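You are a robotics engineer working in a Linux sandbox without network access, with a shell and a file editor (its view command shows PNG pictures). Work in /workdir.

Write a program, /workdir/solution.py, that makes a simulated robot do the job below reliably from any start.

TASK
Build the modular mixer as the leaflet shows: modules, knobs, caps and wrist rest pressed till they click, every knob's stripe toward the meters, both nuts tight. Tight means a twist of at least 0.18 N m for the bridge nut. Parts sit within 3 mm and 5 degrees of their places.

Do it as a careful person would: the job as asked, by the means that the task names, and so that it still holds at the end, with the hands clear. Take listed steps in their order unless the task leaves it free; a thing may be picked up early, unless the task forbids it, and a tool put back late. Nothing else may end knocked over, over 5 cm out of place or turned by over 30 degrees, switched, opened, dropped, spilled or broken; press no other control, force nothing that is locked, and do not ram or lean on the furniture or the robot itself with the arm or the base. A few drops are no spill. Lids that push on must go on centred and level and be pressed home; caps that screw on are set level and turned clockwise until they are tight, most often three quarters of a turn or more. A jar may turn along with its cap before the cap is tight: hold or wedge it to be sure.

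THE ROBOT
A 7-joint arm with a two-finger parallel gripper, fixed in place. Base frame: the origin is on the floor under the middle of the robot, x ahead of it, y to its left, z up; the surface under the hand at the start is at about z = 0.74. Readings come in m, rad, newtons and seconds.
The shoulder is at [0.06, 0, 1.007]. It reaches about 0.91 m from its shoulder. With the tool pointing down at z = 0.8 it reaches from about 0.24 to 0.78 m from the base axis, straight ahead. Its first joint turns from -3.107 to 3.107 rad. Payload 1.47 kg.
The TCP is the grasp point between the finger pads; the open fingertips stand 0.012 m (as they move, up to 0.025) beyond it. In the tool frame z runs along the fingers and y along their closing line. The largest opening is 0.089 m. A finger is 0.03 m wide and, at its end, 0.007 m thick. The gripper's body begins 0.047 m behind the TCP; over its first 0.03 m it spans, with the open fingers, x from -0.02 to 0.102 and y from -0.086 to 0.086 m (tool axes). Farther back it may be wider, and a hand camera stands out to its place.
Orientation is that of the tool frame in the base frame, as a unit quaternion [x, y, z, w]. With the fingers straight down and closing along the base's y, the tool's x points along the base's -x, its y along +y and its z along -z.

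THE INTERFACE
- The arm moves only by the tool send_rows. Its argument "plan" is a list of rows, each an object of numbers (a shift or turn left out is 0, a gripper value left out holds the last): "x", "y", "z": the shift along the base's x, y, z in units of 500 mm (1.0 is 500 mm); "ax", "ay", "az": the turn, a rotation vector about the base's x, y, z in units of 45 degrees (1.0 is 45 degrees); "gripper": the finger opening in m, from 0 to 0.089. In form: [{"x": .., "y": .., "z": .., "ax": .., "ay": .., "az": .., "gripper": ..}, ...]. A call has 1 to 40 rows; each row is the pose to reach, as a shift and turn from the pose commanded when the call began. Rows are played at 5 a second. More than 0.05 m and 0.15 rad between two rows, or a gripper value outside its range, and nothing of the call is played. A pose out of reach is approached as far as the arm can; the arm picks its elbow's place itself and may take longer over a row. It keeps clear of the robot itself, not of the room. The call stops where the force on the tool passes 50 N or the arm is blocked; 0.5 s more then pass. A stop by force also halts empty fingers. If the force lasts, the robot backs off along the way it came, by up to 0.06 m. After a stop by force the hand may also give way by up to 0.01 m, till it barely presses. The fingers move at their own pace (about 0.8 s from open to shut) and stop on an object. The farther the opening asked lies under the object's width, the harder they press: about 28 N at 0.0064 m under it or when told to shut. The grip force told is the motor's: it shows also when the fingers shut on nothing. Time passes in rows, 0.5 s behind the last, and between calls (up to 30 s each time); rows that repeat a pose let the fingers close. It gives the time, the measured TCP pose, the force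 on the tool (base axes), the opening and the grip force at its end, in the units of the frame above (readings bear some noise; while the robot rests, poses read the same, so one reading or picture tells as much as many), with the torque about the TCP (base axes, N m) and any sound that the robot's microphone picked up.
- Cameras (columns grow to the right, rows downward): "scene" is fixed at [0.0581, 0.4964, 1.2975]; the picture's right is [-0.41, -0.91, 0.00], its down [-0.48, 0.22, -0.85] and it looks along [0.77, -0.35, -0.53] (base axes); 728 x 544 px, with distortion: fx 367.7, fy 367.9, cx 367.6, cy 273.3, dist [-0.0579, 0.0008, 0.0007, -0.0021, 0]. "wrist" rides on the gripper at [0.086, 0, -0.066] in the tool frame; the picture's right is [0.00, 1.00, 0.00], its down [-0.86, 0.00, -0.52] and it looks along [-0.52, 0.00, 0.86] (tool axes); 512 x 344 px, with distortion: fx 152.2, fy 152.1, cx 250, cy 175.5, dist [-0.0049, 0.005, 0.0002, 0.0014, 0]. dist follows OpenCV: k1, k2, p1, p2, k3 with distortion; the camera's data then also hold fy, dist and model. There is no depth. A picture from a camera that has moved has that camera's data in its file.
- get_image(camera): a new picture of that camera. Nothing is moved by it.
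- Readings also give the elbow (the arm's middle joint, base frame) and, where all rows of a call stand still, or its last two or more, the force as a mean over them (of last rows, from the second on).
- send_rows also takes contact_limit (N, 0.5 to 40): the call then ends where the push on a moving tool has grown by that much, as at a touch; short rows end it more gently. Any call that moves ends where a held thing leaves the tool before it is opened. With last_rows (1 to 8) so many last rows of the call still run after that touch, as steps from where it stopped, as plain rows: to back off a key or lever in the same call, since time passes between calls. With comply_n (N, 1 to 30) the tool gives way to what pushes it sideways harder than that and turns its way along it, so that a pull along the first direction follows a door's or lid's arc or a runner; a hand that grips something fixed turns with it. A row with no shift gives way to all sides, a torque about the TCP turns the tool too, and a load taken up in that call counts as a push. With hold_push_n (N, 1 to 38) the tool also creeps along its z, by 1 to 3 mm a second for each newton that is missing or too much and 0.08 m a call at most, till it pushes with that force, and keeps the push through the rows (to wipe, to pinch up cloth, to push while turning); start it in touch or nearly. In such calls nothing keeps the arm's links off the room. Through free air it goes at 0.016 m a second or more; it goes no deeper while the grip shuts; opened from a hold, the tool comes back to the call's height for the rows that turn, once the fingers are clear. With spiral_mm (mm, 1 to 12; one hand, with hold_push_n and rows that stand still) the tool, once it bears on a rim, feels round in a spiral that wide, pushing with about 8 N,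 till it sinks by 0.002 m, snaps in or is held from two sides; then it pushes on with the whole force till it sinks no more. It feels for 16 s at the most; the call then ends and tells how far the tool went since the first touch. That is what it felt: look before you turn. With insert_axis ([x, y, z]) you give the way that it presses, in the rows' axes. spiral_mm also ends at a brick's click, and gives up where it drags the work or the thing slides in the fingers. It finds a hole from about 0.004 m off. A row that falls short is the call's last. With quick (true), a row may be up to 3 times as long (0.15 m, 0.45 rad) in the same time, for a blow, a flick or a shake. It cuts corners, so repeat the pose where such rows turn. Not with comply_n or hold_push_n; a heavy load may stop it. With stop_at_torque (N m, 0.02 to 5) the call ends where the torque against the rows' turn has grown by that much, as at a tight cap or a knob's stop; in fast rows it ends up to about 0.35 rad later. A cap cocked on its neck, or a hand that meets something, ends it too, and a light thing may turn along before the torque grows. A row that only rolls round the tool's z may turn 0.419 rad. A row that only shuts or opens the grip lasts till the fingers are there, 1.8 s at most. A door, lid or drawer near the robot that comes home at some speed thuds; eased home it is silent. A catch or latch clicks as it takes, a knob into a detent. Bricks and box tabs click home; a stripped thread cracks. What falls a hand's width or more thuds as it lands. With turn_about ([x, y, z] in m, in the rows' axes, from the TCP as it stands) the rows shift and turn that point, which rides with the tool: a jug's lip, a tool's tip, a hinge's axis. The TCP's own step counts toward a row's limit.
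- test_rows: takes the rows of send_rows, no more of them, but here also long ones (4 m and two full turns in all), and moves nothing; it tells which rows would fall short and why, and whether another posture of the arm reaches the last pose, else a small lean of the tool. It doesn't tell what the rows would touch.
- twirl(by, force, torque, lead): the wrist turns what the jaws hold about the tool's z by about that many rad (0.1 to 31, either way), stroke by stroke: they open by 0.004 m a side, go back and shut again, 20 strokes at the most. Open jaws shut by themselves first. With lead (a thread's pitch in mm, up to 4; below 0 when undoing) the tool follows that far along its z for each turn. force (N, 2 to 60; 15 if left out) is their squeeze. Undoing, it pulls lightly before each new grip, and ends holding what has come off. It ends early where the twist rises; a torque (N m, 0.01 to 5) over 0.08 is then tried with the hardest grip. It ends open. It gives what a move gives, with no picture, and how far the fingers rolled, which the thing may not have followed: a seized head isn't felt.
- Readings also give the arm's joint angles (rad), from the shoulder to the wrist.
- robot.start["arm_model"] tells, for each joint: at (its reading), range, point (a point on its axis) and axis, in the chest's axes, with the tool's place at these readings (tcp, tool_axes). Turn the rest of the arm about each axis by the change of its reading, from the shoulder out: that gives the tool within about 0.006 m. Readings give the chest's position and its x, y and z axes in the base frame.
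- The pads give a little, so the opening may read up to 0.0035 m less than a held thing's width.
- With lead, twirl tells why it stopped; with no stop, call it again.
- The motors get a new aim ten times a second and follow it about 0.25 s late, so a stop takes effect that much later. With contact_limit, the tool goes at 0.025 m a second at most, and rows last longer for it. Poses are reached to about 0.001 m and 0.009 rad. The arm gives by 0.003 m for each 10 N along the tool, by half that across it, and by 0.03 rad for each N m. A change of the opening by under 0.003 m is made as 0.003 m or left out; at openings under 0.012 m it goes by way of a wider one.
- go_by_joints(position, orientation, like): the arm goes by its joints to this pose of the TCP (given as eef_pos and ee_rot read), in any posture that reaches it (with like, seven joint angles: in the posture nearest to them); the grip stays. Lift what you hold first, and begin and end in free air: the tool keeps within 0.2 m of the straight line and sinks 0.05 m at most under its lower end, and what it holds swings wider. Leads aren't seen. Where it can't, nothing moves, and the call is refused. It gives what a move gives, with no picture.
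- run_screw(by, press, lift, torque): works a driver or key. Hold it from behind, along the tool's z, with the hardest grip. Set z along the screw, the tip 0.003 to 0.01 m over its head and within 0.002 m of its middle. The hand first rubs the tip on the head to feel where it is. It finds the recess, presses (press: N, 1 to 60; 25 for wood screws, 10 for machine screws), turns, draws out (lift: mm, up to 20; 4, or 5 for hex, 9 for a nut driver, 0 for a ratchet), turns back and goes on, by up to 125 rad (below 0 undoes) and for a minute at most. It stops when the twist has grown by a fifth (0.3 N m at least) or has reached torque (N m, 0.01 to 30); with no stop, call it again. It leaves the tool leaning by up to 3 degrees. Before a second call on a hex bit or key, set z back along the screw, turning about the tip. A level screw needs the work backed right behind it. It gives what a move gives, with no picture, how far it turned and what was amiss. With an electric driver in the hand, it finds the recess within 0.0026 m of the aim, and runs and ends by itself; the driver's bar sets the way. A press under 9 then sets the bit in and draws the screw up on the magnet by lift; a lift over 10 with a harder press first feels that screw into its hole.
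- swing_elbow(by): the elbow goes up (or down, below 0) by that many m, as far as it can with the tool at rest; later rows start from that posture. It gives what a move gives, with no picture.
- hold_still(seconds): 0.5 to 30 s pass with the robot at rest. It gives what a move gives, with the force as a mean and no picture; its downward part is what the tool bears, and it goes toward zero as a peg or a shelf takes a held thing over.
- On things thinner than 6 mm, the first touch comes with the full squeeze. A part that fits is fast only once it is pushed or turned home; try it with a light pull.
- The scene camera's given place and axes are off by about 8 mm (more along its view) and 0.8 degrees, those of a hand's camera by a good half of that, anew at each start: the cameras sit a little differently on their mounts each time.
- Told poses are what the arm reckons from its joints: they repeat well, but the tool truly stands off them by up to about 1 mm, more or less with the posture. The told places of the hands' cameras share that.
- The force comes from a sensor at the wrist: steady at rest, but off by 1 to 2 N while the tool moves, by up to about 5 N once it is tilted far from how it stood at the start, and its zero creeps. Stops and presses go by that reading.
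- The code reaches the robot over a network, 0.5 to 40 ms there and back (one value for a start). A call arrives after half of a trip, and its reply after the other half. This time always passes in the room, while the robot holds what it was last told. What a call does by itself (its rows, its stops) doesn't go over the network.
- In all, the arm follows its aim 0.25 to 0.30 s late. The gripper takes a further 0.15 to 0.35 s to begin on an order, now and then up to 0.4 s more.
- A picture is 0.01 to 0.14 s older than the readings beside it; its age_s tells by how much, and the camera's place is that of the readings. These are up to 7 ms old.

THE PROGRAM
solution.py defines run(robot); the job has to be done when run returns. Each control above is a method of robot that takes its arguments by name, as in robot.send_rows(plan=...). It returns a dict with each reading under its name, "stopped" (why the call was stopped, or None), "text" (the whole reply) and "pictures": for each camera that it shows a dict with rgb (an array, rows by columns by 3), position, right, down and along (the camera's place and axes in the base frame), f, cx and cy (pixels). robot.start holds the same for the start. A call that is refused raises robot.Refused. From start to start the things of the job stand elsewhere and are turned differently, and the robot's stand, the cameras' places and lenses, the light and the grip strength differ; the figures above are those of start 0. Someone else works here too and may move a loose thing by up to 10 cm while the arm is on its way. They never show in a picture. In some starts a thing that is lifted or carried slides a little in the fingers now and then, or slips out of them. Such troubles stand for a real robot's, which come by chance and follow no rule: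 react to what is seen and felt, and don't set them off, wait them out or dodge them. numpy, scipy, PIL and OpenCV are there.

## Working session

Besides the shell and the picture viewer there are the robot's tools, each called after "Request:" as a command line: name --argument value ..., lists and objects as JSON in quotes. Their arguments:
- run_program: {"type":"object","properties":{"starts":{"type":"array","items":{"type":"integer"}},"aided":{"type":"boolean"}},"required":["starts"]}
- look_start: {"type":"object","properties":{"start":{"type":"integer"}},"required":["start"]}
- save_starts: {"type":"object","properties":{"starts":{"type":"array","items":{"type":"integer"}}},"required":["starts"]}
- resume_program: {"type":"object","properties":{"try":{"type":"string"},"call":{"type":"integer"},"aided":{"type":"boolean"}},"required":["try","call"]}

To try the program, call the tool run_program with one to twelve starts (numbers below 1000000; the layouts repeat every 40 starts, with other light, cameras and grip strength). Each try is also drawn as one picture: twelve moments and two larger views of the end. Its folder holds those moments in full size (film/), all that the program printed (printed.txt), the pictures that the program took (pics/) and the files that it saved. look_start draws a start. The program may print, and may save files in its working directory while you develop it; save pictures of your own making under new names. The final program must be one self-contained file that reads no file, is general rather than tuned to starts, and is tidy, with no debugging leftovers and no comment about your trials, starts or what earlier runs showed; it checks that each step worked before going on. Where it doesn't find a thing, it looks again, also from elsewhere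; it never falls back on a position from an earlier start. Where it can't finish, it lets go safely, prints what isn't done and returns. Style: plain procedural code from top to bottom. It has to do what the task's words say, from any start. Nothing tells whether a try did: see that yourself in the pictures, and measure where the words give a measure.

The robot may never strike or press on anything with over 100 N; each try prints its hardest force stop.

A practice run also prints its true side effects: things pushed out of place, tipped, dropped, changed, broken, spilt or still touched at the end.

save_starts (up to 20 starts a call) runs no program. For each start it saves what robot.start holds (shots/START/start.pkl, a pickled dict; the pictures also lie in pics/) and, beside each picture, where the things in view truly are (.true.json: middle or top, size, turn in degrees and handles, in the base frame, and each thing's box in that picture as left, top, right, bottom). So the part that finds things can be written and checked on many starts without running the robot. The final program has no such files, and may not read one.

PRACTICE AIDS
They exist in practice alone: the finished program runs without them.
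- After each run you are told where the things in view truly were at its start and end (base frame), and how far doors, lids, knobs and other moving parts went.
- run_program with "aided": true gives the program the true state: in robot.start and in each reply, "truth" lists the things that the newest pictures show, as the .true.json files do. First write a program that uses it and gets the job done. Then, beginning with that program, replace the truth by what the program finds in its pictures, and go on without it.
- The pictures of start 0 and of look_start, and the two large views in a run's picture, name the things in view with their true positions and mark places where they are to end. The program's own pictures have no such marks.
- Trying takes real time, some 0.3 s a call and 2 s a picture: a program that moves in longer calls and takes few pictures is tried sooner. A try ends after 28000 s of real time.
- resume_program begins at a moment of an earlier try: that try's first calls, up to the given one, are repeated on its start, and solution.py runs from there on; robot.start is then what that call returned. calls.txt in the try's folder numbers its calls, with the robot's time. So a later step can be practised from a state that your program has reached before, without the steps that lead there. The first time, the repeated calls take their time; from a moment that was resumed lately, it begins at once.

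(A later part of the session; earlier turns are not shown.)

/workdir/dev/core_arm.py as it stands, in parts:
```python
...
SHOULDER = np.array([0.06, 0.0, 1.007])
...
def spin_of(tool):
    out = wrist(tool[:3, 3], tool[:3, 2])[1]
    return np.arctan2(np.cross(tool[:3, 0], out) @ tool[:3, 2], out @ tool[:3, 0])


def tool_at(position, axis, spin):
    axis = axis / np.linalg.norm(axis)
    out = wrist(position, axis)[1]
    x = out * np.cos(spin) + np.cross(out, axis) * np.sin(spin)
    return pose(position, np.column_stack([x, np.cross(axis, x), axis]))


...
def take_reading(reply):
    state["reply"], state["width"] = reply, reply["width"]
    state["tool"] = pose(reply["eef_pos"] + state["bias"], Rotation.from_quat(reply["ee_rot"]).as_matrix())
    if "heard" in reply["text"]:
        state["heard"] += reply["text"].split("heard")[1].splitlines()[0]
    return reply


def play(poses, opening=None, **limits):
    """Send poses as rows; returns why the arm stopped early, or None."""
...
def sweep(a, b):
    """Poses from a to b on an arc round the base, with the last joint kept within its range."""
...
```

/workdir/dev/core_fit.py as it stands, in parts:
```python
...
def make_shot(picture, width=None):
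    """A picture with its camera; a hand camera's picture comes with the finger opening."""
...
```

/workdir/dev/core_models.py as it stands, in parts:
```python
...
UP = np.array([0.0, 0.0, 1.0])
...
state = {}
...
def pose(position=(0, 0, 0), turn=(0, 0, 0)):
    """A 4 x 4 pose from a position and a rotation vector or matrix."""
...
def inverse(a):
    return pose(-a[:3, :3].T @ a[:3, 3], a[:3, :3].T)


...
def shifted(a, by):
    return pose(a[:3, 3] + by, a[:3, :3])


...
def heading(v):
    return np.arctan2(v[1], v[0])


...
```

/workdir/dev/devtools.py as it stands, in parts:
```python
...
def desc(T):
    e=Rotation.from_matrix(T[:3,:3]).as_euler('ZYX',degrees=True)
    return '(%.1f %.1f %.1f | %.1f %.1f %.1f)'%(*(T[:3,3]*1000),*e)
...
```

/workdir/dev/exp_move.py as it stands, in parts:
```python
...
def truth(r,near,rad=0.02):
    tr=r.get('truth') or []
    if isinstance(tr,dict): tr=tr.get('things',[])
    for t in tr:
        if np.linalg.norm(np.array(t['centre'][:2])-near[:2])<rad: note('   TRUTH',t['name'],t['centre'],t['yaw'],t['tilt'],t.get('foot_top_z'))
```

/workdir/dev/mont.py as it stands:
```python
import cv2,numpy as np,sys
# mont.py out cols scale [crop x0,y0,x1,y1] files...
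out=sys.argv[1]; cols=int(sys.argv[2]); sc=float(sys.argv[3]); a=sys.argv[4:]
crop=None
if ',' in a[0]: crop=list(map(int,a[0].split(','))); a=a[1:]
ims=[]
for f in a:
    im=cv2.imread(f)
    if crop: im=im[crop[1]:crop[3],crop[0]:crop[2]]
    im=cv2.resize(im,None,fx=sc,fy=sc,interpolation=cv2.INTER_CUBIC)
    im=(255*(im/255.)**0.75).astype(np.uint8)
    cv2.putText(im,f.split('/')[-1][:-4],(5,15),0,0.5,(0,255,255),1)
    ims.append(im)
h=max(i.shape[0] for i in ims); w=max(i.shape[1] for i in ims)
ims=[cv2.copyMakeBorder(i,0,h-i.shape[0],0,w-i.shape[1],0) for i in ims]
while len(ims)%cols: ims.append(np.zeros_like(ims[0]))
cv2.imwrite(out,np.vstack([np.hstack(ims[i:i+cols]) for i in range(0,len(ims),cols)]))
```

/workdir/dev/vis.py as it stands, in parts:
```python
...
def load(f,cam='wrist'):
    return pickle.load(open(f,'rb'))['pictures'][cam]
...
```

View /workdir/v/t.png

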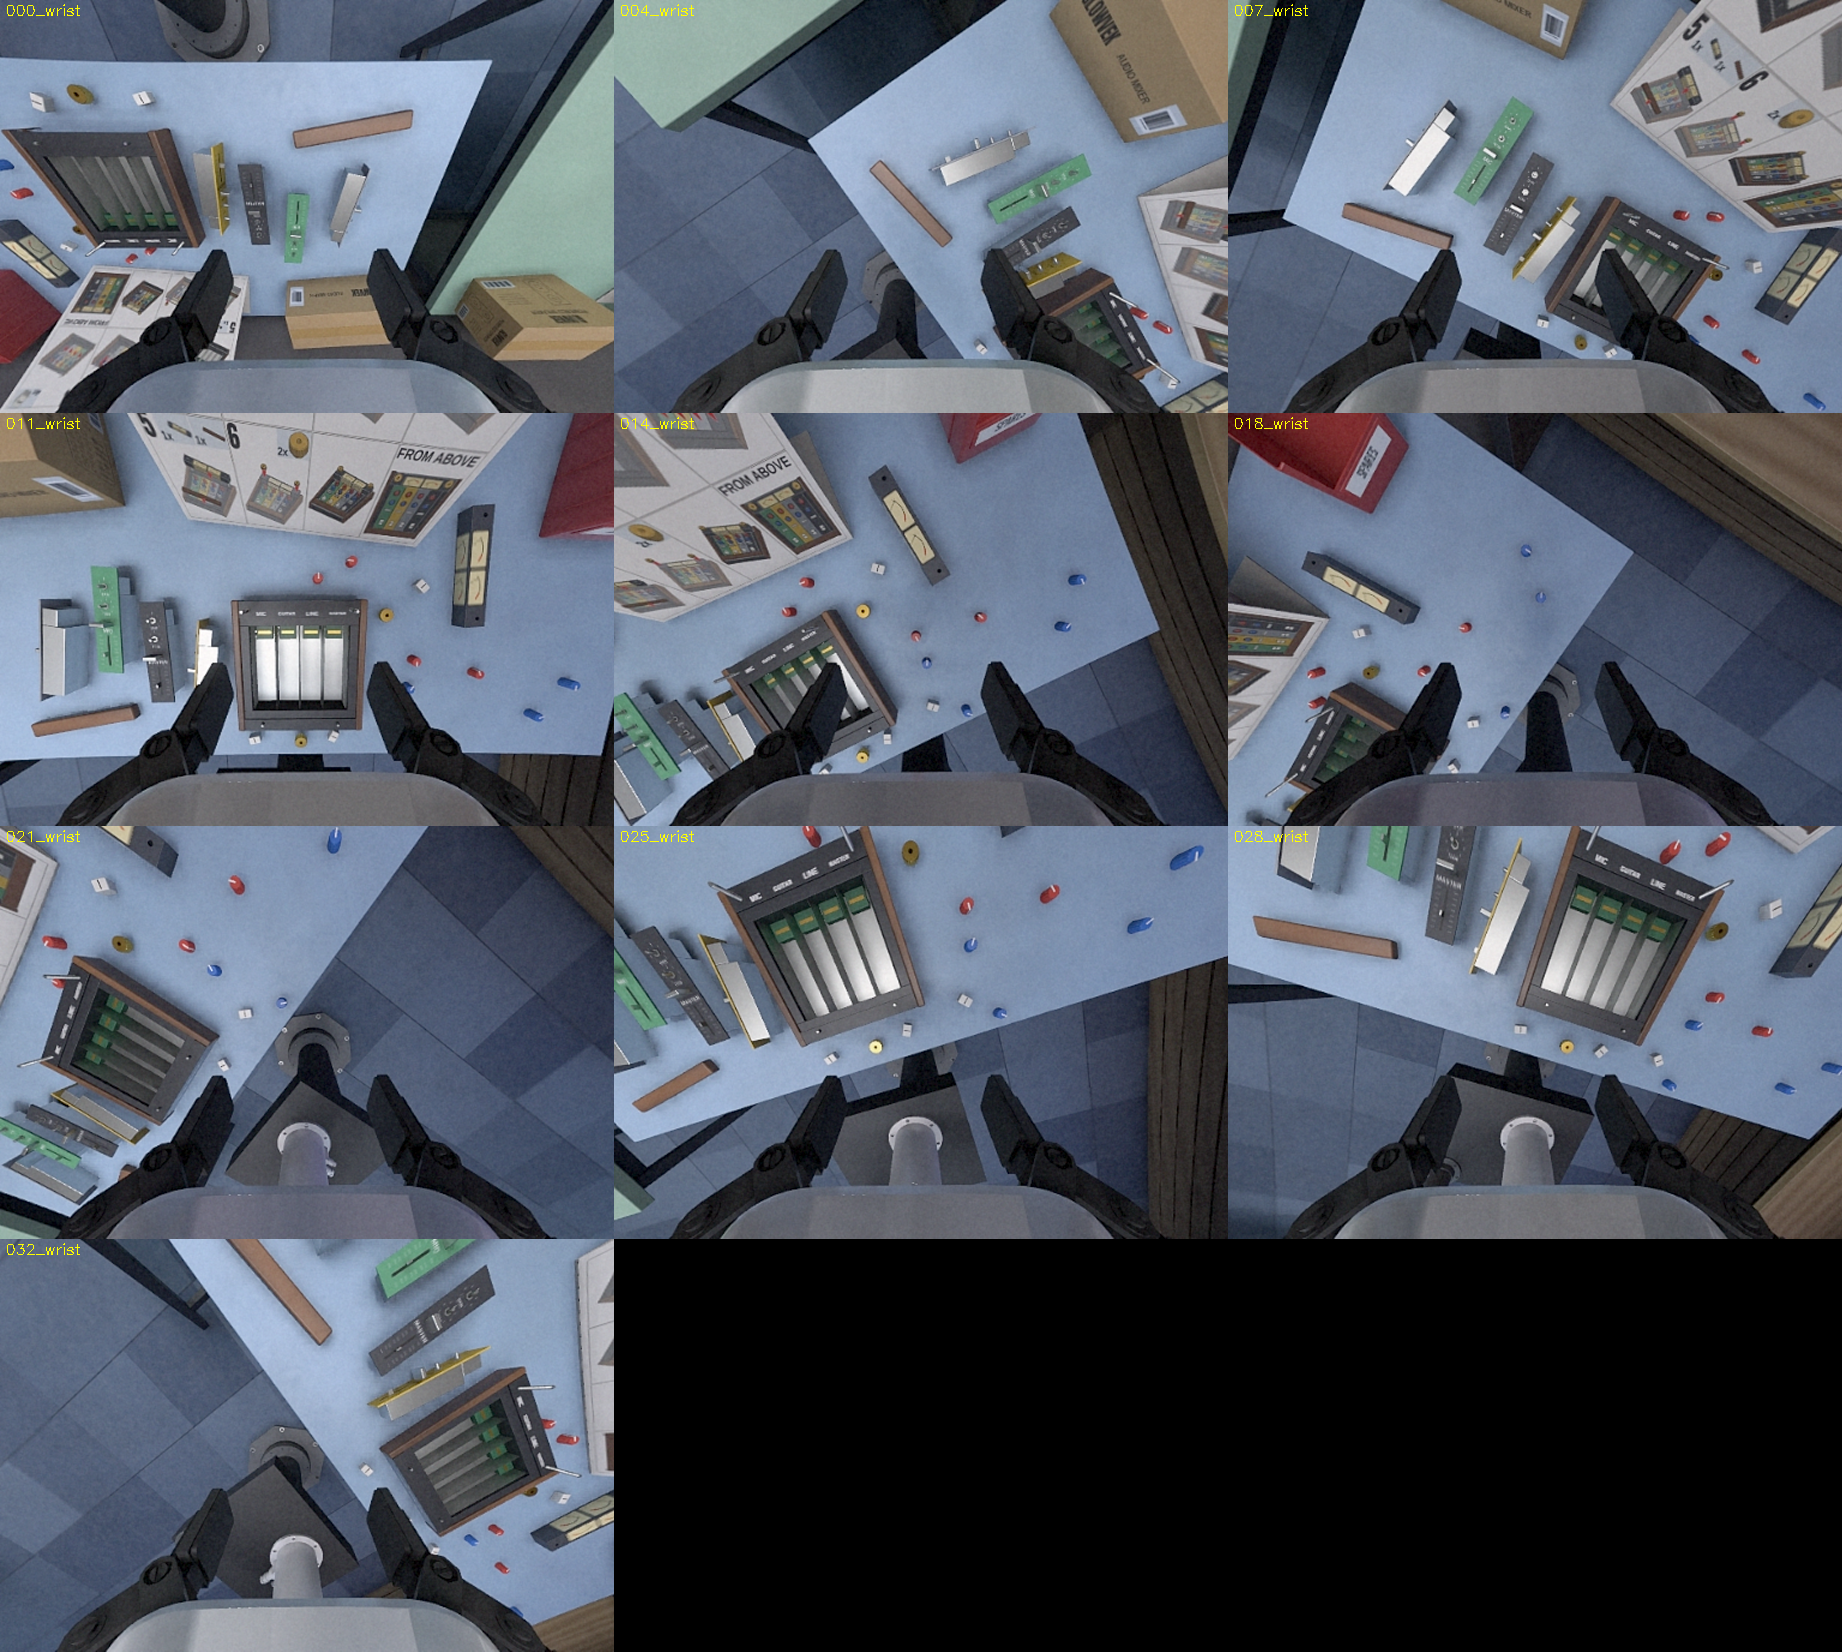

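```bash
cd /workdir/dev
cat >> core_arm.py <<'EOF'


def outward(azimuth, radius, height, tilt, spin=0.0):
    out = np.array([np.cos(azimuth), np.sin(azimuth), 0])
    return tool_at(out * radius + UP * height, out * np.sin(tilt) - UP * np.cos(tilt), spin)


def unwind(target):
    """Go to a pose high over the table in the plain posture: elbow up, last joint near its middle."""
    take_reading(state["robot"].go_by_joints(
        position=(target[:3, 3] - state["bias"]).tolist(), orientation=Rotation.from_matrix(target[:3, :3]).as_quat().tolist(),
        like=[float(heading(target[:3, 3] - SHOULDER)), 0.0, 0.0, 2.0, 0.0, 1.0, -float(spin_of(target))]))
    state["aim"] = state["tool"]
EOF
cat > s1.py <<'EOF'
def run(robot):
    import pickle
    state.update(robot=robot,bias=np.zeros(3),heard='',mount=np.eye(4)); take_reading(robot.start); state['aim']=state['tool']
    pics=[]; truth={}
    a0=heading(state['tool'][:3,3])
    def view(T):
        play(sweep(state['aim'],T)[1:]+[T])
        r=robot.get_image(camera='wrist'); pics.append({'pictures':r['pictures'],'width':state['width'],'eef':state['reply']['eef_pos'],'q':state['reply']['joint angles']})
        tr=r.get('truth') or []
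        for t in (tr['things'] if isinstance(tr,dict) else tr): truth[(t['name'],*t['centre'])]=t
    unwind(outward(a0,0.45,1.0,0.3))
    tr=robot.start['truth']; f=[t for t in (tr['things'] if isinstance(tr,dict) else tr) if 'frame' in t['name']][0]
    base=(0.8 if f['centre'][1]>0.3 else 0.0)+(a0%0.42)-0.21
    for az in (0.84,0.42,0,-0.42,-0.84): view(outward(base+az,0.55,0.96,0.6))
    for az in (-0.42,0,0.42): view(outward(base+az,0.38,0.96,0.35))
    for spin in (-2.2,-0.75,0.75,2.2):
        c=np.r_[f['centre'][:2],0.9]; T=tool_at(c,-UP,spin); view(shifted(T,-0.045*T[:3,0]))
    pickle.dump({'pics':pics,'truth':list(truth.values())},open('survey.pkl','wb'))
EOF
cat core_models.py core_fit.py core_arm.py s1.py > ../solution.py
```

```text
(no output)
```

Request:
run_program --starts '[0,9,16,19,35,63,71,94]' --aided true

```text
start 0: the program ran to its end; ended at 42 s after 25 calls; force stops 0; side effects: none; picture: runs/012_start0/film.png
truly, at the start (base frame, m): mixer frame middle [0.57, 0.153, 0.783], turned -174.0 degrees; meter bridge middle [0.852, -0.179, 0.755], turned -172.0 degrees; microphone module middle [0.657, 0.479, 0.768], turned -85.0 degrees; guitar module middle [0.663, 0.341, 0.768], turned -96.0 degrees; line module middle [0.601, 0.579, 0.768], turned -95.0 degrees; master module middle [0.655, 0.41, 0.768], turned -90.0 degrees; push-on knob middle [0.816, -0.068, 0.749], turned -1.0 degrees; push-on knob middle [0.596, -0.329, 0.749], turned -43.0 degrees; push-on knob middle [0.754, -0.103, 0.749], turned -80.0 degrees; push-on knob middle [0.607, -0.171, 0.749], turned 56.0 degrees; push-on knob middle [0.651, -0.147, 0.749], turned -114.0 degrees; push-on knob middle [0.539, -0.266, 0.749], turned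 93.0 degrees; push-on knob middle [0.626, -0.033, 0.749], turned 113.0 degrees; push-on knob middle [0.541, -0.045, 0.749], turned -104.0 degrees; fader cap middle [0.511, -0.091, 0.748], turned 123.0 degrees; fader cap middle [0.561, -0.22, 0.748], turned -50.0 degrees
truly, at the end (base frame, m): mixer frame middle [0.57, 0.153, 0.783], turned -174.0 degrees; meter bridge middle [0.852, -0.179, 0.755], turned -172.0 degrees; microphone module middle [0.657, 0.479, 0.768], turned -85.0 degrees; guitar module middle [0.663, 0.341, 0.768], turned -96.0 degrees; line module middle [0.601, 0.579, 0.768], turned -95.0 degrees; master module middle [0.655, 0.41, 0.768], turned -90.0 degrees; push-on knob middle [0.816, -0.068, 0.749], turned -1.0 degrees; push-on knob middle [0.596, -0.329, 0.749], turned -43.0 degrees; push-on knob middle [0.754, -0.103, 0.749], turned -80.0 degrees; push-on knob middle [0.607, -0.171, 0.749], turned 56.0 degrees; push-on knob middle [0.651, -0.147, 0.749], turned -114.0 degrees; push-on knob middle [0.539, -0.266, 0.749], turned 93.0 degrees; push-on knob middle [0.626, -0.033, 0.749], turned 113.0 degrees; push-on knob middle [0.541, -0.045, 0.749], turned -104.0 degrees; fader cap middle [0.511, -0.091, 0.748], turned 123.0 degrees; fader cap middle [0.561, -0.22, 0.748], turned -50.0 degrees

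start 9: the program ran to its end; ended at 47 s after 25 calls; force stops 0; side effects: none; picture: runs/012_start9/film.png
truly, at the start (base frame, m): mixer frame middle [0.491, 0.107, 0.783], turned 90.0 degrees; meter bridge middle [0.599, -0.155, 0.755], turned -111.0 degrees; microphone module middle [0.592, 0.458, 0.761], turned -82.0 degrees; guitar module middle [0.508, 0.276, 0.768], turned -87.0 degrees; line module middle [0.428, 0.578, 0.761], turned 120.0 degrees; master module middle [0.5, 0.361, 0.761], turned 87.0 degrees; push-on knob middle [0.376, -0.167, 0.749], turned -110.0 degrees; push-on knob middle [0.471, -0.266, 0.749], turned -1.0 degrees; push-on knob middle [0.325, -0.122, 0.749], turned -51.0 degrees; push-on knob middle [0.453, -0.164, 0.749], turned -79.0 degrees; push-on knob middle [0.353, -0.274, 0.749], turned 99.0 degrees; push-on knob middle [0.287, 0.238, 0.749], turned 94.0 degrees; push-on knob middle [0.345, -0.046, 0.749], turned -16.0 degrees; push-on knob middle [0.521, -0.383, 0.749], turned 62.0 degrees; fader cap middle [0.357, -0.397, 0.748], turned 98.0 degrees; fader cap middle [0.303, 0.103, 0.748], turned -115.0 degrees
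truly, at the end (base frame, m): mixer frame middle [0.491, 0.107, 0.783], turned 90.0 degrees; meter bridge middle [0.599, -0.155, 0.755], turned -111.0 degrees; microphone module middle [0.592, 0.458, 0.761], turned -82.0 degrees; guitar module middle [0.508, 0.276, 0.768], turned -87.0 degrees; line module middle [0.428, 0.578, 0.761], turned 120.0 degrees; master module middle [0.5, 0.361, 0.761], turned 87.0 degrees; push-on knob middle [0.376, -0.167, 0.749], turned -110.0 degrees; push-on knob middle [0.471, -0.266, 0.749], turned -1.0 degrees; push-on knob middle [0.325, -0.122, 0.749], turned -51.0 degrees; push-on knob middle [0.453, -0.164, 0.749], turned -79.0 degrees; push-on knob middle [0.353, -0.274, 0.749], turned 99.0 degrees; push-on knob middle [0.287, 0.238, 0.749], turned 94.0 degrees; push-on knob middle [0.345, -0.046, 0.749], turned -16.0 degrees; push-on knob middle [0.521, -0.383, 0.749], turned 62.0 degrees; fader cap middle [0.357, -0.397, 0.748], turned 98.0 degrees; fader cap middle [0.303, 0.103, 0.748], turned -115.0 degrees

start 16: the program ran to its end; ended at 47 s after 25 calls; force stops 0; side effects: none; picture: runs/012_start16/film.png
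truly, at the start (base frame, m): mixer frame middle [0.534, 0.036, 0.783], turned 92.0 degrees; meter bridge middle [0.727, -0.313, 0.755], turned -178.0 degrees; microphone module middle [0.577, 0.334, 0.768], turned -83.0 degrees; guitar module middle [0.312, 0.026, 0.761], turned 6.0 degrees; line module middle [0.553, 0.474, 0.761], turned 73.0 degrees; master module middle [0.484, 0.222, 0.768], turned -85.0 degrees; push-on knob middle [0.328, -0.193, 0.749], turned 34.0 degrees; push-on knob middle [0.423, -0.321, 0.749], turned -82.0 degrees; push-on knob middle [0.449, -0.138, 0.749], turned -69.0 degrees; push-on knob middle [0.476, -0.335, 0.749], turned 45.0 degrees; push-on knob middle [0.377, 0.028, 0.749], turned -128.0 degrees; push-on knob middle [0.607, -0.124, 0.749], turned 18.0 degrees; push-on knob middle [0.372, -0.421, 0.749], turned -49.0 degrees; push-on knob middle [0.324, -0.129, 0.749], turned 81.0 degrees; fader cap middle [0.524, -0.176, 0.748], turned -73.0 degrees; fader cap middle [0.431, -0.447, 0.748], turned -68.0 degrees
truly, at the end (base frame, m): mixer frame middle [0.534, 0.036, 0.783], turned 92.0 degrees; meter bridge middle [0.727, -0.313, 0.755], turned -178.0 degrees; microphone module middle [0.577, 0.334, 0.768], turned -83.0 degrees; guitar module middle [0.312, 0.026, 0.761], turned 6.0 degrees; line module middle [0.553, 0.474, 0.761], turned 73.0 degrees; master module middle [0.484, 0.222, 0.768], turned -85.0 degrees; push-on knob middle [0.328, -0.193, 0.749], turned 34.0 degrees; push-on knob middle [0.423, -0.321, 0.749], turned -82.0 degrees; push-on knob middle [0.449, -0.138, 0.749], turned -69.0 degrees; push-on knob middle [0.476, -0.335, 0.749], turned 45.0 degrees; push-on knob middle [0.377, 0.028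, 0.749], turned -128.0 degrees; push-on knob middle [0.607, -0.124, 0.749], turned 18.0 degrees; push-on knob middle [0.372, -0.421, 0.749], turned -49.0 degrees; push-on knob middle [0.324, -0.129, 0.749], turned 81.0 degrees; fader cap middle [0.524, -0.176, 0.748], turned -73.0 degrees; fader cap middle [0.431, -0.447, 0.748], turned -68.0 degrees

start 19: the program ran to its end; ended at 41 s after 25 calls; force stops 0; side effects: none; picture: runs/012_start19/film.png
truly, at the start (base frame, m): mixer frame middle [0.628, -0.006, 0.783], turned 6.0 degrees; meter bridge middle [0.597, -0.264, 0.755], turned -93.0 degrees; microphone module middle [0.622, 0.341, 0.761], turned -89.0 degrees; guitar module middle [0.616, 0.199, 0.761], turned 90.0 degrees; line module middle [0.58, 0.526, 0.761], turned -60.0 degrees; master module middle [0.604, 0.263, 0.768], turned -89.0 degrees; push-on knob middle [0.674, -0.271, 0.749], turned -3.0 degrees; push-on knob middle [0.57, -0.411, 0.749], turned 164.0 degrees; push-on knob middle [0.504, -0.349, 0.749], turned 116.0 degrees; push-on knob middle [0.456, -0.107, 0.749], turned 30.0 degrees; push-on knob middle [0.417, -0.203, 0.749], turned -137.0 degrees; push-on knob middle [0.802, -0.157, 0.749], turned -34.0 degrees; push-on knob middle [0.816, -0.216, 0.749], turned 86.0 degrees; push-on knob middle [0.553, -0.509, 0.749], turned 137.0 degrees; fader cap middle [0.672, -0.38, 0.748], turned 74.0 degrees; fader cap middle [0.459, -0.26, 0.748], turned -23.0 degrees
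truly, at the end (base frame, m): mixer frame middle [0.628, -0.006, 0.783], turned 6.0 degrees; meter bridge middle [0.597, -0.264, 0.755], turned -93.0 degrees; microphone module middle [0.622, 0.341, 0.761], turned -89.0 degrees; guitar module middle [0.616, 0.199, 0.761], turned 90.0 degrees; line module middle [0.58, 0.526, 0.761], turned -60.0 degrees; master module middle [0.604, 0.263, 0.768], turned -89.0 degrees; push-on knob middle [0.674, -0.271, 0.749], turned -3.0 degrees; push-on knob middle [0.57, -0.411, 0.749], turned 164.0 degrees; push-on knob middle [0.504, -0.349, 0.749], turned 116.0 degrees; push-on knob middle [0.456, -0.107, 0.749], turned 30.0 degrees; push-on knob middle [0.417, -0.203, 0.749], turned -137.0 degrees; push-on knob middle [0.802, -0.157, 0.749], turned -34.0 degrees; push-on knob middle [0.816, -0.216, 0.749], turned 86.0 degrees; push-on knob middle [0.553, -0.509, 0.749], turned 137.0 degrees; fader cap middle [0.672, -0.38, 0.748], turned 74.0 degrees; fader cap middle [0.459, -0.26, 0.748], turned -23.0 degrees

start 35: the program ran to its end; ended at 46 s after 25 calls; force stops 0; side effects: none; picture: runs/012_start35/film.png
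truly, at the start (base frame, m): mixer frame middle [0.371, 0.447, 0.783], turned -45.0 degrees; meter bridge middle [0.634, 0.324, 0.755], turned -49.0 degrees; microphone module middle [0.12, 0.665, 0.768], turned -45.0 degrees; guitar module middle [0.218, 0.563, 0.768], turned -43.0 degrees; line module middle [0.035, 0.793, 0.761], turned -82.0 degrees; master module middle [0.161, 0.61, 0.768], turned -44.0 degrees; push-on knob middle [0.437, 0.176, 0.749], turned -174.0 degrees; push-on knob middle [0.607, 0.055, 0.749], turned -129.0 degrees; push-on knob middle [0.678, 0.147, 0.749], turned -74.0 degrees; push-on knob middle [0.556, 0.29, 0.749], turned -177.0 degrees; push-on knob middle [0.462, 0.128, 0.749], turned 14.0 degrees; push-on knob middle [0.464, 0.276, 0.749], turned -80.0 degrees; push-on knob middle [0.518, 0.032, 0.749], turned -53.0 degrees; push-on knob middle [0.434, 0.238, 0.749], turned 136.0 degrees; fader cap middle [0.465, 0.042, 0.748], turned -63.0 degrees; fader cap middle [0.76, 0.246, 0.748], turned 180.0 degrees
truly, at the end (base frame, m): mixer frame middle [0.371, 0.447, 0.783], turned -45.0 degrees; meter bridge middle [0.634, 0.324, 0.755], turned -49.0 degrees; microphone module middle [0.12, 0.665, 0.768], turned -45.0 degrees; guitar module middle [0.218, 0.563, 0.768], turned -43.0 degrees; line module middle [0.035, 0.793, 0.761], turned -82.0 degrees; master module middle [0.161, 0.61, 0.768], turned -44.0 degrees; push-on knob middle [0.437, 0.176, 0.749], turned -174.0 degrees; push-on knob middle [0.607, 0.055, 0.749], turned -129.0 degrees; push-on knob middle [0.678, 0.147, 0.749], turned -74.0 degrees; push-on knob middle [0.556, 0.29, 0.749], turned -177.0 degrees; push-on knob middle [0.462, 0.128, 0.749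], turned 14.0 degrees; push-on knob middle [0.464, 0.276, 0.749], turned -80.0 degrees; push-on knob middle [0.518, 0.032, 0.749], turned -53.0 degrees; push-on knob middle [0.434, 0.238, 0.749], turned 136.0 degrees; fader cap middle [0.465, 0.042, 0.748], turned -63.0 degrees; fader cap middle [0.76, 0.246, 0.748], turned 180.0 degrees

start 63: the program ran to its end; ended at 46 s after 25 calls; force stops 0; side effects: none; picture: runs/012_start63/film.png
truly, at the start (base frame, m): mixer frame middle [0.427, -0.05, 0.783], turned -90.0 degrees; meter bridge middle [0.531, -0.366, 0.755], turned -89.0 degrees; microphone module middle [0.433, 0.281, 0.768], turned -95.0 degrees; guitar module middle [0.376, 0.13, 0.761], turned 96.0 degrees; line module middle [0.537, 0.447, 0.761], turned 135.0 degrees; master module middle [0.474, 0.211, 0.768], turned -88.0 degrees; push-on knob middle [0.479, -0.439, 0.749], turned 122.0 degrees; push-on knob middle [0.272, -0.188, 0.749], turned -68.0 degrees; push-on knob middle [0.609, -0.212, 0.749], turned 45.0 degrees; push-on knob middle [0.369, -0.465, 0.749], turned -116.0 degrees; push-on knob middle [0.453, -0.335, 0.749], turned 76.0 degrees; push-on knob middle [0.314, -0.22, 0.749], turned 84.0 degrees; push-on knob middle [0.525, -0.226, 0.749], turned -126.0 degrees; push-on knob middle [0.608, -0.123, 0.749], turned -136.0 degrees; fader cap middle [0.391, -0.236, 0.748], turned 178.0 degrees; fader cap middle [0.263, -0.44, 0.748], turned 68.0 degrees
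truly, at the end (base frame, m): mixer frame middle [0.427, -0.05, 0.783], turned -90.0 degrees; meter bridge middle [0.531, -0.366, 0.755], turned -89.0 degrees; microphone module middle [0.433, 0.281, 0.768], turned -95.0 degrees; guitar module middle [0.376, 0.13, 0.761], turned 96.0 degrees; line module middle [0.537, 0.447, 0.761], turned 135.0 degrees; master module middle [0.474, 0.211, 0.768], turned -88.0 degrees; push-on knob middle [0.479, -0.439, 0.749], turned 122.0 degrees; push-on knob middle [0.272, -0.188, 0.749], turned -68.0 degrees; push-on knob middle [0.609, -0.212, 0.749], turned 45.0 degrees; push-on knob middle [0.369, -0.465, 0.749], turned -116.0 degrees; push-on knob middle [0.453, -0.335, 0.749], turned 76.0 degrees; push-on knob middle [0.314, -0.22, 0.749], turned 84.0 degrees; push-on knob middle [0.525, -0.226, 0.749], turned -126.0 degrees; push-on knob middle [0.608, -0.123, 0.749], turned -136.0 degrees; fader cap middle [0.391, -0.236, 0.748], turned 178.0 degrees; fader cap middle [0.263, -0.44, 0.748], turned 68.0 degrees

start 71: the program ran to its end; ended at 46 s after 25 calls; force stops 0; side effects: none; picture: runs/012_start71/film.png
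truly, at the start (base frame, m): mixer frame middle [0.578, 0.05, 0.783], turned -90.0 degrees; meter bridge middle [0.664, -0.257, 0.755], turned -94.0 degrees; microphone module middle [0.653, 0.545, 0.761], turned -117.0 degrees; guitar module middle [0.514, 0.241, 0.761], turned -90.0 degrees; line module middle [0.621, 0.421, 0.761], turned 84.0 degrees; master module middle [0.597, 0.337, 0.768], turned -89.0 degrees; push-on knob middle [0.543, -0.297, 0.749], turned 86.0 degrees; push-on knob middle [0.421, -0.071, 0.749], turned 125.0 degrees; push-on knob middle [0.571, -0.166, 0.749], turned 12.0 degrees; push-on knob middle [0.73, -0.225, 0.749], turned 33.0 degrees; push-on knob middle [0.437, -0.21, 0.749], turned -26.0 degrees; push-on knob middle [0.719, -0.135, 0.749], turned -32.0 degrees; push-on knob middle [0.588, -0.373, 0.749], turned 18.0 degrees; push-on knob middle [0.494, -0.43, 0.749], turned -21.0 degrees; fader cap middle [0.475, -0.298, 0.748], turned 159.0 degrees; fader cap middle [0.404, -0.003, 0.748], turned 35.0 degrees
truly, at the end (base frame, m): mixer frame middle [0.578, 0.05, 0.783], turned -90.0 degrees; meter bridge middle [0.664, -0.257, 0.755], turned -94.0 degrees; microphone module middle [0.653, 0.545, 0.761], turned -117.0 degrees; guitar module middle [0.514, 0.241, 0.761], turned -90.0 degrees; line module middle [0.621, 0.421, 0.761], turned 84.0 degrees; master module middle [0.597, 0.337, 0.768], turned -89.0 degrees; push-on knob middle [0.543, -0.297, 0.749], turned 86.0 degrees; push-on knob middle [0.421, -0.071, 0.749], turned 125.0 degrees; push-on knob middle [0.571, -0.166, 0.749], turned 12.0 degrees; push-on knob middle [0.73, -0.225, 0.749], turned 33.0 degrees; push-on knob middle [0.437, -0.21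, 0.749], turned -26.0 degrees; push-on knob middle [0.719, -0.135, 0.749], turned -32.0 degrees; push-on knob middle [0.588, -0.373, 0.749], turned 18.0 degrees; push-on knob middle [0.494, -0.43, 0.749], turned -21.0 degrees; fader cap middle [0.475, -0.298, 0.748], turned 159.0 degrees; fader cap middle [0.404, -0.003, 0.748], turned 35.0 degrees

start 94: the program ran to its end; ended at 48 s after 25 calls; force stops 0; side effects: none; picture: runs/012_start94/film.png
truly, at the start (base frame, m): mixer frame middle [0.467, -0.015, 0.783], turned 8.0 degrees; meter bridge middle [0.639, -0.302, 0.755], turned -96.0 degrees; microphone module middle [0.633, 0.363, 0.768], turned -90.0 degrees; guitar module middle [0.564, 0.176, 0.768], turned -86.0 degrees; line module middle [0.507, 0.536, 0.761], turned 47.0 degrees; master module middle [0.569, 0.274, 0.761], turned -86.0 degrees; push-on knob middle [0.684, -0.131, 0.749], turned 168.0 degrees; push-on knob middle [0.489, -0.287, 0.749], turned -166.0 degrees; push-on knob middle [0.378, -0.419, 0.749], turned -135.0 degrees; push-on knob middle [0.382, -0.315, 0.749], turned -20.0 degrees; push-on knob middle [0.566, -0.24, 0.749], turned 103.0 degrees; push-on knob middle [0.519, -0.488, 0.749], turned 178.0 degrees; push-on knob middle [0.437, -0.404, 0.749], turned 22.0 degrees; push-on knob middle [0.586, -0.459, 0.749], turned 64.0 degrees; fader cap middle [0.717, -0.212, 0.748], turned 171.0 degrees; fader cap middle [0.427, -0.342, 0.748], turned 39.0 degrees
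truly, at the end (base frame, m): mixer frame middle [0.467, -0.015, 0.783], turned 8.0 degrees; meter bridge middle [0.639, -0.302, 0.755], turned -96.0 degrees; microphone module middle [0.633, 0.363, 0.768], turned -90.0 degrees; guitar module middle [0.564, 0.176, 0.768], turned -86.0 degrees; line module middle [0.507, 0.536, 0.761], turned 47.0 degrees; master module middle [0.569, 0.274, 0.761], turned -86.0 degrees; push-on knob middle [0.684, -0.131, 0.749], turned 168.0 degrees; push-on knob middle [0.489, -0.287, 0.749], turned -166.0 degrees; push-on knob middle [0.378, -0.419, 0.749], turned -135.0 degrees; push-on knob middle [0.382, -0.315, 0.749], turned -20.0 degrees; push-on knob middle [0.566, -0.24, 0.749], turned 103.0 degrees; push-on knob middle [0.519, -0.488, 0.749], turned 178.0 degrees; push-on knob middle [0.437, -0.404, 0.749], turned 22.0 degrees; push-on knob middle [0.586, -0.459, 0.749], turned 64.0 degrees; fader cap middle [0.717, -0.212, 0.748], turned 171.0 degrees; fader cap middle [0.427, -0.342, 0.748], turned 39.0 degrees
```

```bash
cd /workdir; python3 dev/mont.py v/t.png 4 0.9 $(for k in 0 9 16 19 35 63 71 94; do ls runs/012_start$k/pics/0*wrist.png | sed -n '3p;5p'; done)
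```

```text
(no output)
```

View /workdir/v/t.png

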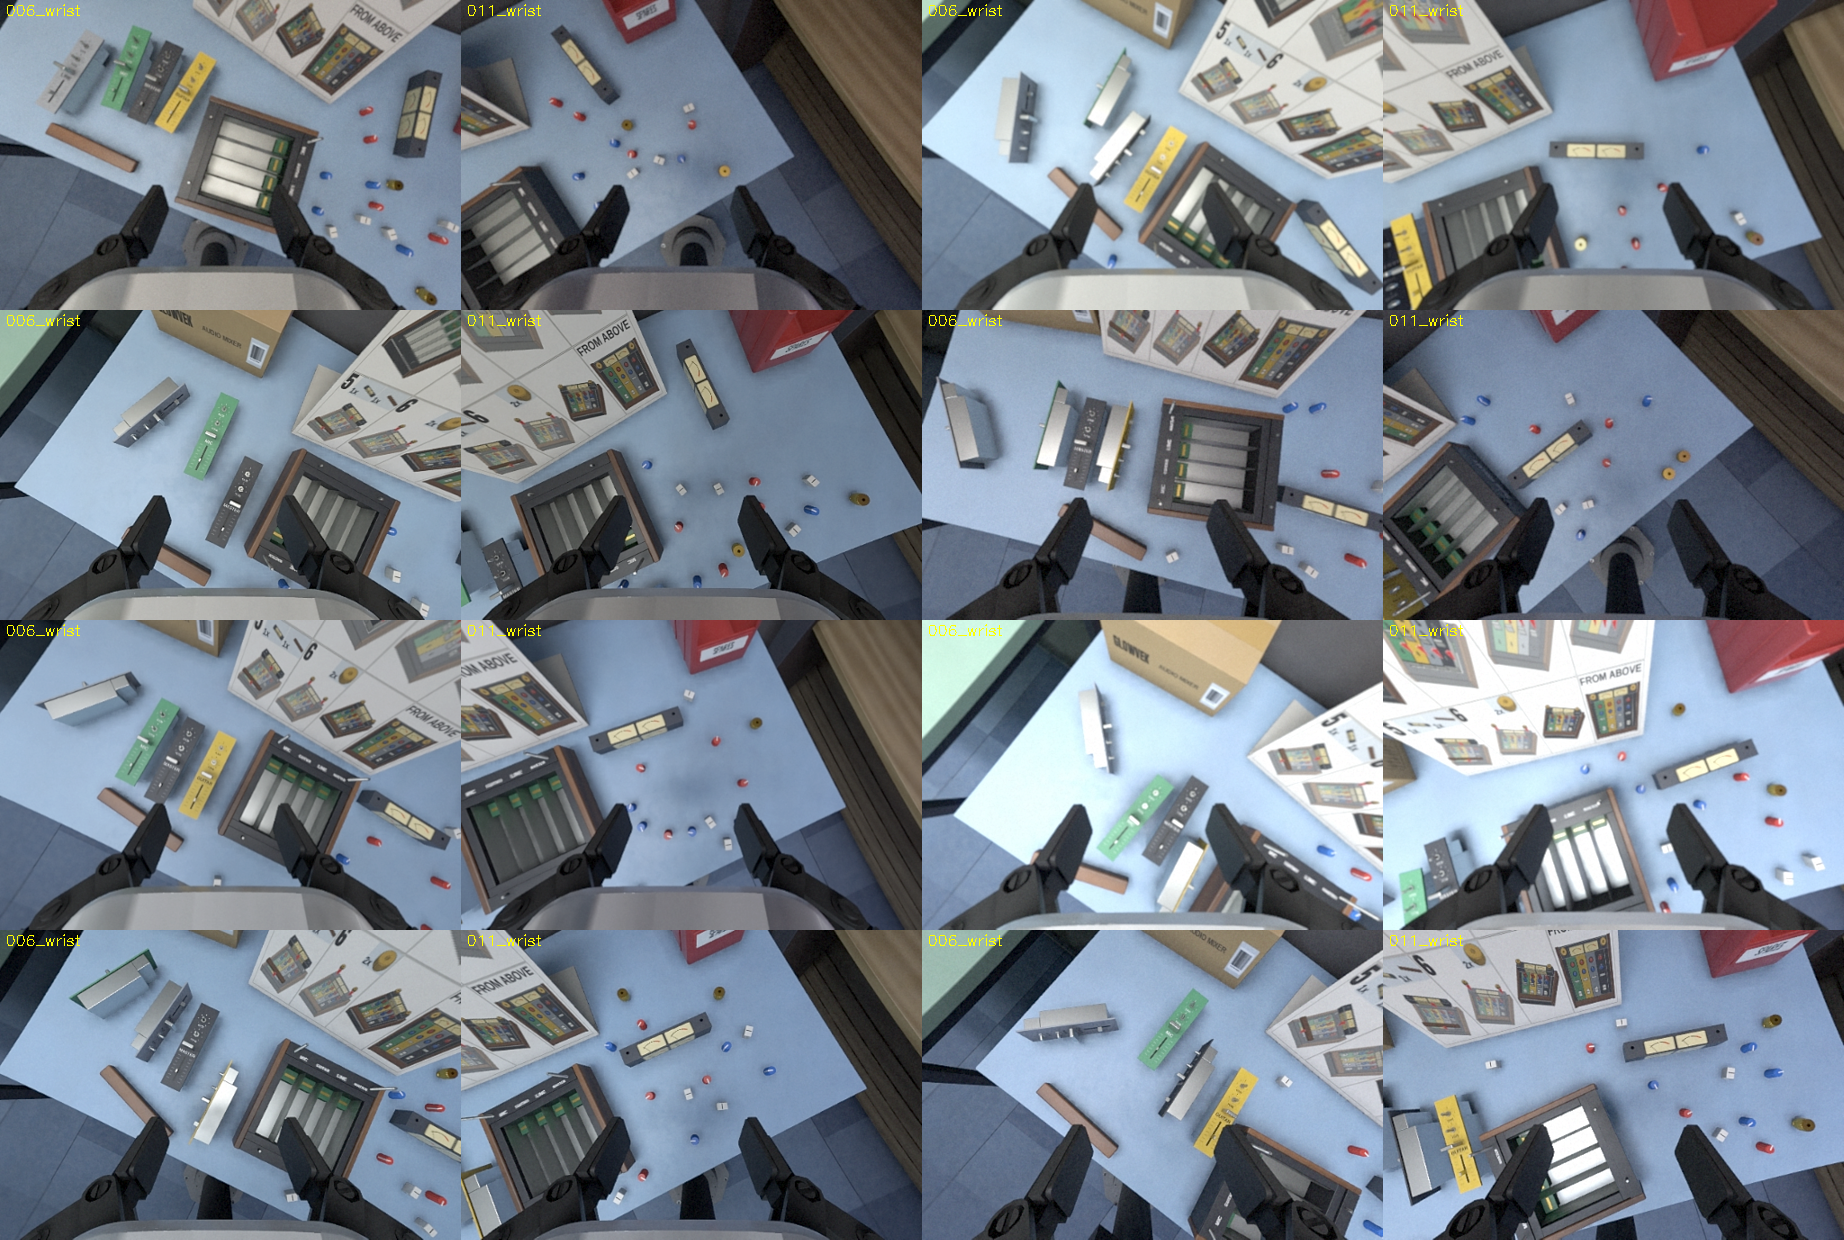

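```bash
cd /workdir; cat > dev/load.py <<'EOF'
import pickle,sys,glob,time
exec(''.join(open('/workdir/dev/'+f).read() for f in FILES))
EOF
python3 - <<'EOF'
FILES=['core_models.py','core_fit.py','devtools.py']
exec(open('dev/load.py').read())
for k in range(0,40):
    s=pickle.load(open(f'shots/{k}/start.pkl','rb')); p=s['pictures']['wrist']
    T=pose(s['eef_pos'],Rotation.from_quat(s['ee_rot']).as_matrix()); sh=make_shot(p,0.089)
    if k<14: print(k,p['f'],p['fy'],p['cx'],p['cy'],p['dist'],desc(inverse(T)@sh['tool']),p['rgb'].shape)
for k in (0,9,16,19,35,63,71,94):
    d=pickle.load(open(f'runs/012_start{k}/survey.pkl','rb')); p=d['pics'][0]['pictures']['wrist']
    print(k,p['f'],p['fy'],p['cx'],p['cy'],p['dist'],[np.round((make_shot(q['pictures']['wrist'],0.089)['tool'][:3,3]-q['eef'])*1000,1).tolist() for q in d['pics'][::3]])
    print('    ',sorted(set((t['name'],tuple(t['size'])) for t in d['truth'] if 'rest' in t['name'] or 'nut' in t['name'])),len(d['truth']), [q['q'] for q in d['pics'][-1:]])
EOF
```

```text
0 152.2 152.1 250.0 175.5 [-0.0049  0.005   0.0002  0.0014  0.    ] (0.5 0.2 0.2 | 0.1 0.0 0.0) (344, 512, 3)
1 152.2 152.1 250.0 175.5 [-0.0049  0.005   0.0002  0.0014  0.    ] (0.7 0.8 0.5 | 0.0 0.0 -0.1) (344, 512, 3)
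2 152.2 152.1 250.0 175.5 [-0.0049  0.005   0.0002  0.0014  0.    ] (0.7 -0.3 0.2 | 0.0 0.0 -0.0) (344, 512, 3)
3 152.2 152.1 250.0 175.5 [-0.0049  0.005   0.0002  0.0014  0.    ] (0.7 -0.1 0.3 | -0.0 0.0 0.0) (344, 512, 3)
4 152.2 152.1 250.0 175.5 [-0.0049  0.005   0.0002  0.0014  0.    ] (0.5 -0.7 0.5 | -0.0 -0.1 0.0) (344, 512, 3)
5 152.2 152.1 250.0 175.5 [-0.0049  0.005   0.0002  0.0014  0.    ] (-0.5 -0.3 0.3 | 0.0 0.2 -0.1) (344, 512, 3)
6 152.2 152.1 250.0 175.5 [-0.0049  0.005   0.0002  0.0014  0.    ] (-0.8 -0.1 0.4 | 0.0 0.0 0.1) (344, 512, 3)
7 152.2 152.1 250.0 175.5 [-0.0049  0.005   0.0002  0.0014  0.    ] (0.0 0.6 0.3 | -0.0 0.0 0.0) (344, 512, 3)
8 152.2 152.1 250.0 175.5 [-0.0049  0.005   0.0002  0.0014  0.    ] (-0.5 0.0 -0.1 | -0.0 -0.2 0.1) (344, 512, 3)
9 152.2 152.1 250.0 175.5 [-0.0049  0.005   0.0002  0.0014  0.    ] (-0.6 0.1 0.1 | 0.0 0.0 0.1) (344, 512, 3)
10 152.2 152.1 250.0 175.5 [-0.0049  0.005   0.0002  0.0014  0.    ] (-0.6 0.2 0.1 | -0.1 -0.1 -0.0) (344, 512, 3)
11 152.2 152.1 250.0 175.5 [-0.0049  0.005   0.0002  0.0014  0.    ] (-1.0 0.7 0.5 | -0.0 -0.0 -0.0) (344, 512, 3)
12 152.2 152.1 250.0 175.5 [-0.0049  0.005   0.0002  0.0014  0.    ] (-0.0 0.5 0.4 | -0.0 0.1 0.0) (344, 512, 3)
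13 152.2 152.1 250.0 175.5 [-0.0049  0.005   0.0002  0.0014  0.    ] (0.2 -0.8 0.2 | 0.1 -0.1 -0.0) (344, 512, 3)
0 152.2 152.1 250.0 175.5 [-0.0049  0.005   0.0002  0.0014  0.    ] [[-0.7, 0.3, -0.7], [-0.5, 0.5, -0.5], [-0.7, 0.3, -0.3], [-0.7, 0.6, -0.1]]
     [] 16 [[-0.093, 0.384, 0.365, 1.763, -0.159, 1.026, -2.161]]
9 152.2 152.1 250.0 175.5 [-0.0049  0.005   0.0002  0.0014  0.    ] [[0.5, -0.6, -0.2], [0.3, -0.0, -0.3], [0.5, 0.1, -0.3], [0.6, -0.3, -0.2]]
     [] 16 [[-0.731, 0.148, 0.922, 2.133, -0.145, 0.927, -2.176]]
16 152.2 152.1 250.0 175.5 [-0.0049  0.005   0.0002  0.0014  0.    ] [[0.2, -0.7, -0.4], [0.1, -0.5, -0.7], [0.2, -0.6, -0.1], [0.5, -0.4, -0.2]]
     [] 16 [[-0.798, 0.267, 0.853, 2.014, -0.243, 0.962, -2.1]]
19 152.2 152.1 250.0 175.5 [-0.0049  0.005   0.0002  0.0014  0.    ] [[-0.1, -0.8, -0.4], [-0.1, -0.2, -0.4], [-0.1, -0.4, -0.3], [-0.2, -0.7, -0.3]]
     [] 16 [[-0.358, 0.508, 0.358, 1.583, -0.195, 1.089, -2.138]]
35 152.2 152.1 250.0 175.5 [-0.0049  0.005   0.0002  0.0014  0.    ] [[0.4, -0.5, -0.2], [0.5, -0.2, -0.3], [0.6, -0.3, -0.2], [0.5, -0.3, -0.1]]
     [] 17 [[0.489, 0.447, 0.487, 1.702, -0.241, 1.052, -2.107]]
63 152.2 152.1 250.0 175.5 [-0.0049  0.005   0.0002  0.0014  0.    ] [[-0.4, -0.3, -0.3], [-0.6, -0.3, -0.1], [-0.7, -0.1, -0.3], [-0.5, -0.5, -0.2]]
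     [] 16 [[-0.129, -0.147, -0.098, 2.405, -0.014, 0.885, -2.279]]
71 152.2 152.1 250.0 175.5 [-0.0049  0.005   0.0002  0.0014  0.    ] [[0.6, -0.4, -0.5], [0.5, -0.2, -0.4], [0.5, -0.3, -0.4], [0.8, -0.2, -0.3]]
     [] 16 [[-0.979, 0.77, 1.295, 1.773, -0.787, 1.237, -1.763]]
94 152.2 152.1 250.0 175.5 [-0.0049  0.005   0.0002  0.0014  0.    ] [[-0.2, 0.3, -0.4], [-0.3, 0.7, -0.4], [-0.4, 0.5, -0.2], [-0.2, 0.6, -0.1]]
     [] 16 [[-0.543, -0.031, 0.419, 2.278, 0.017, 0.894, -2.297]]
```

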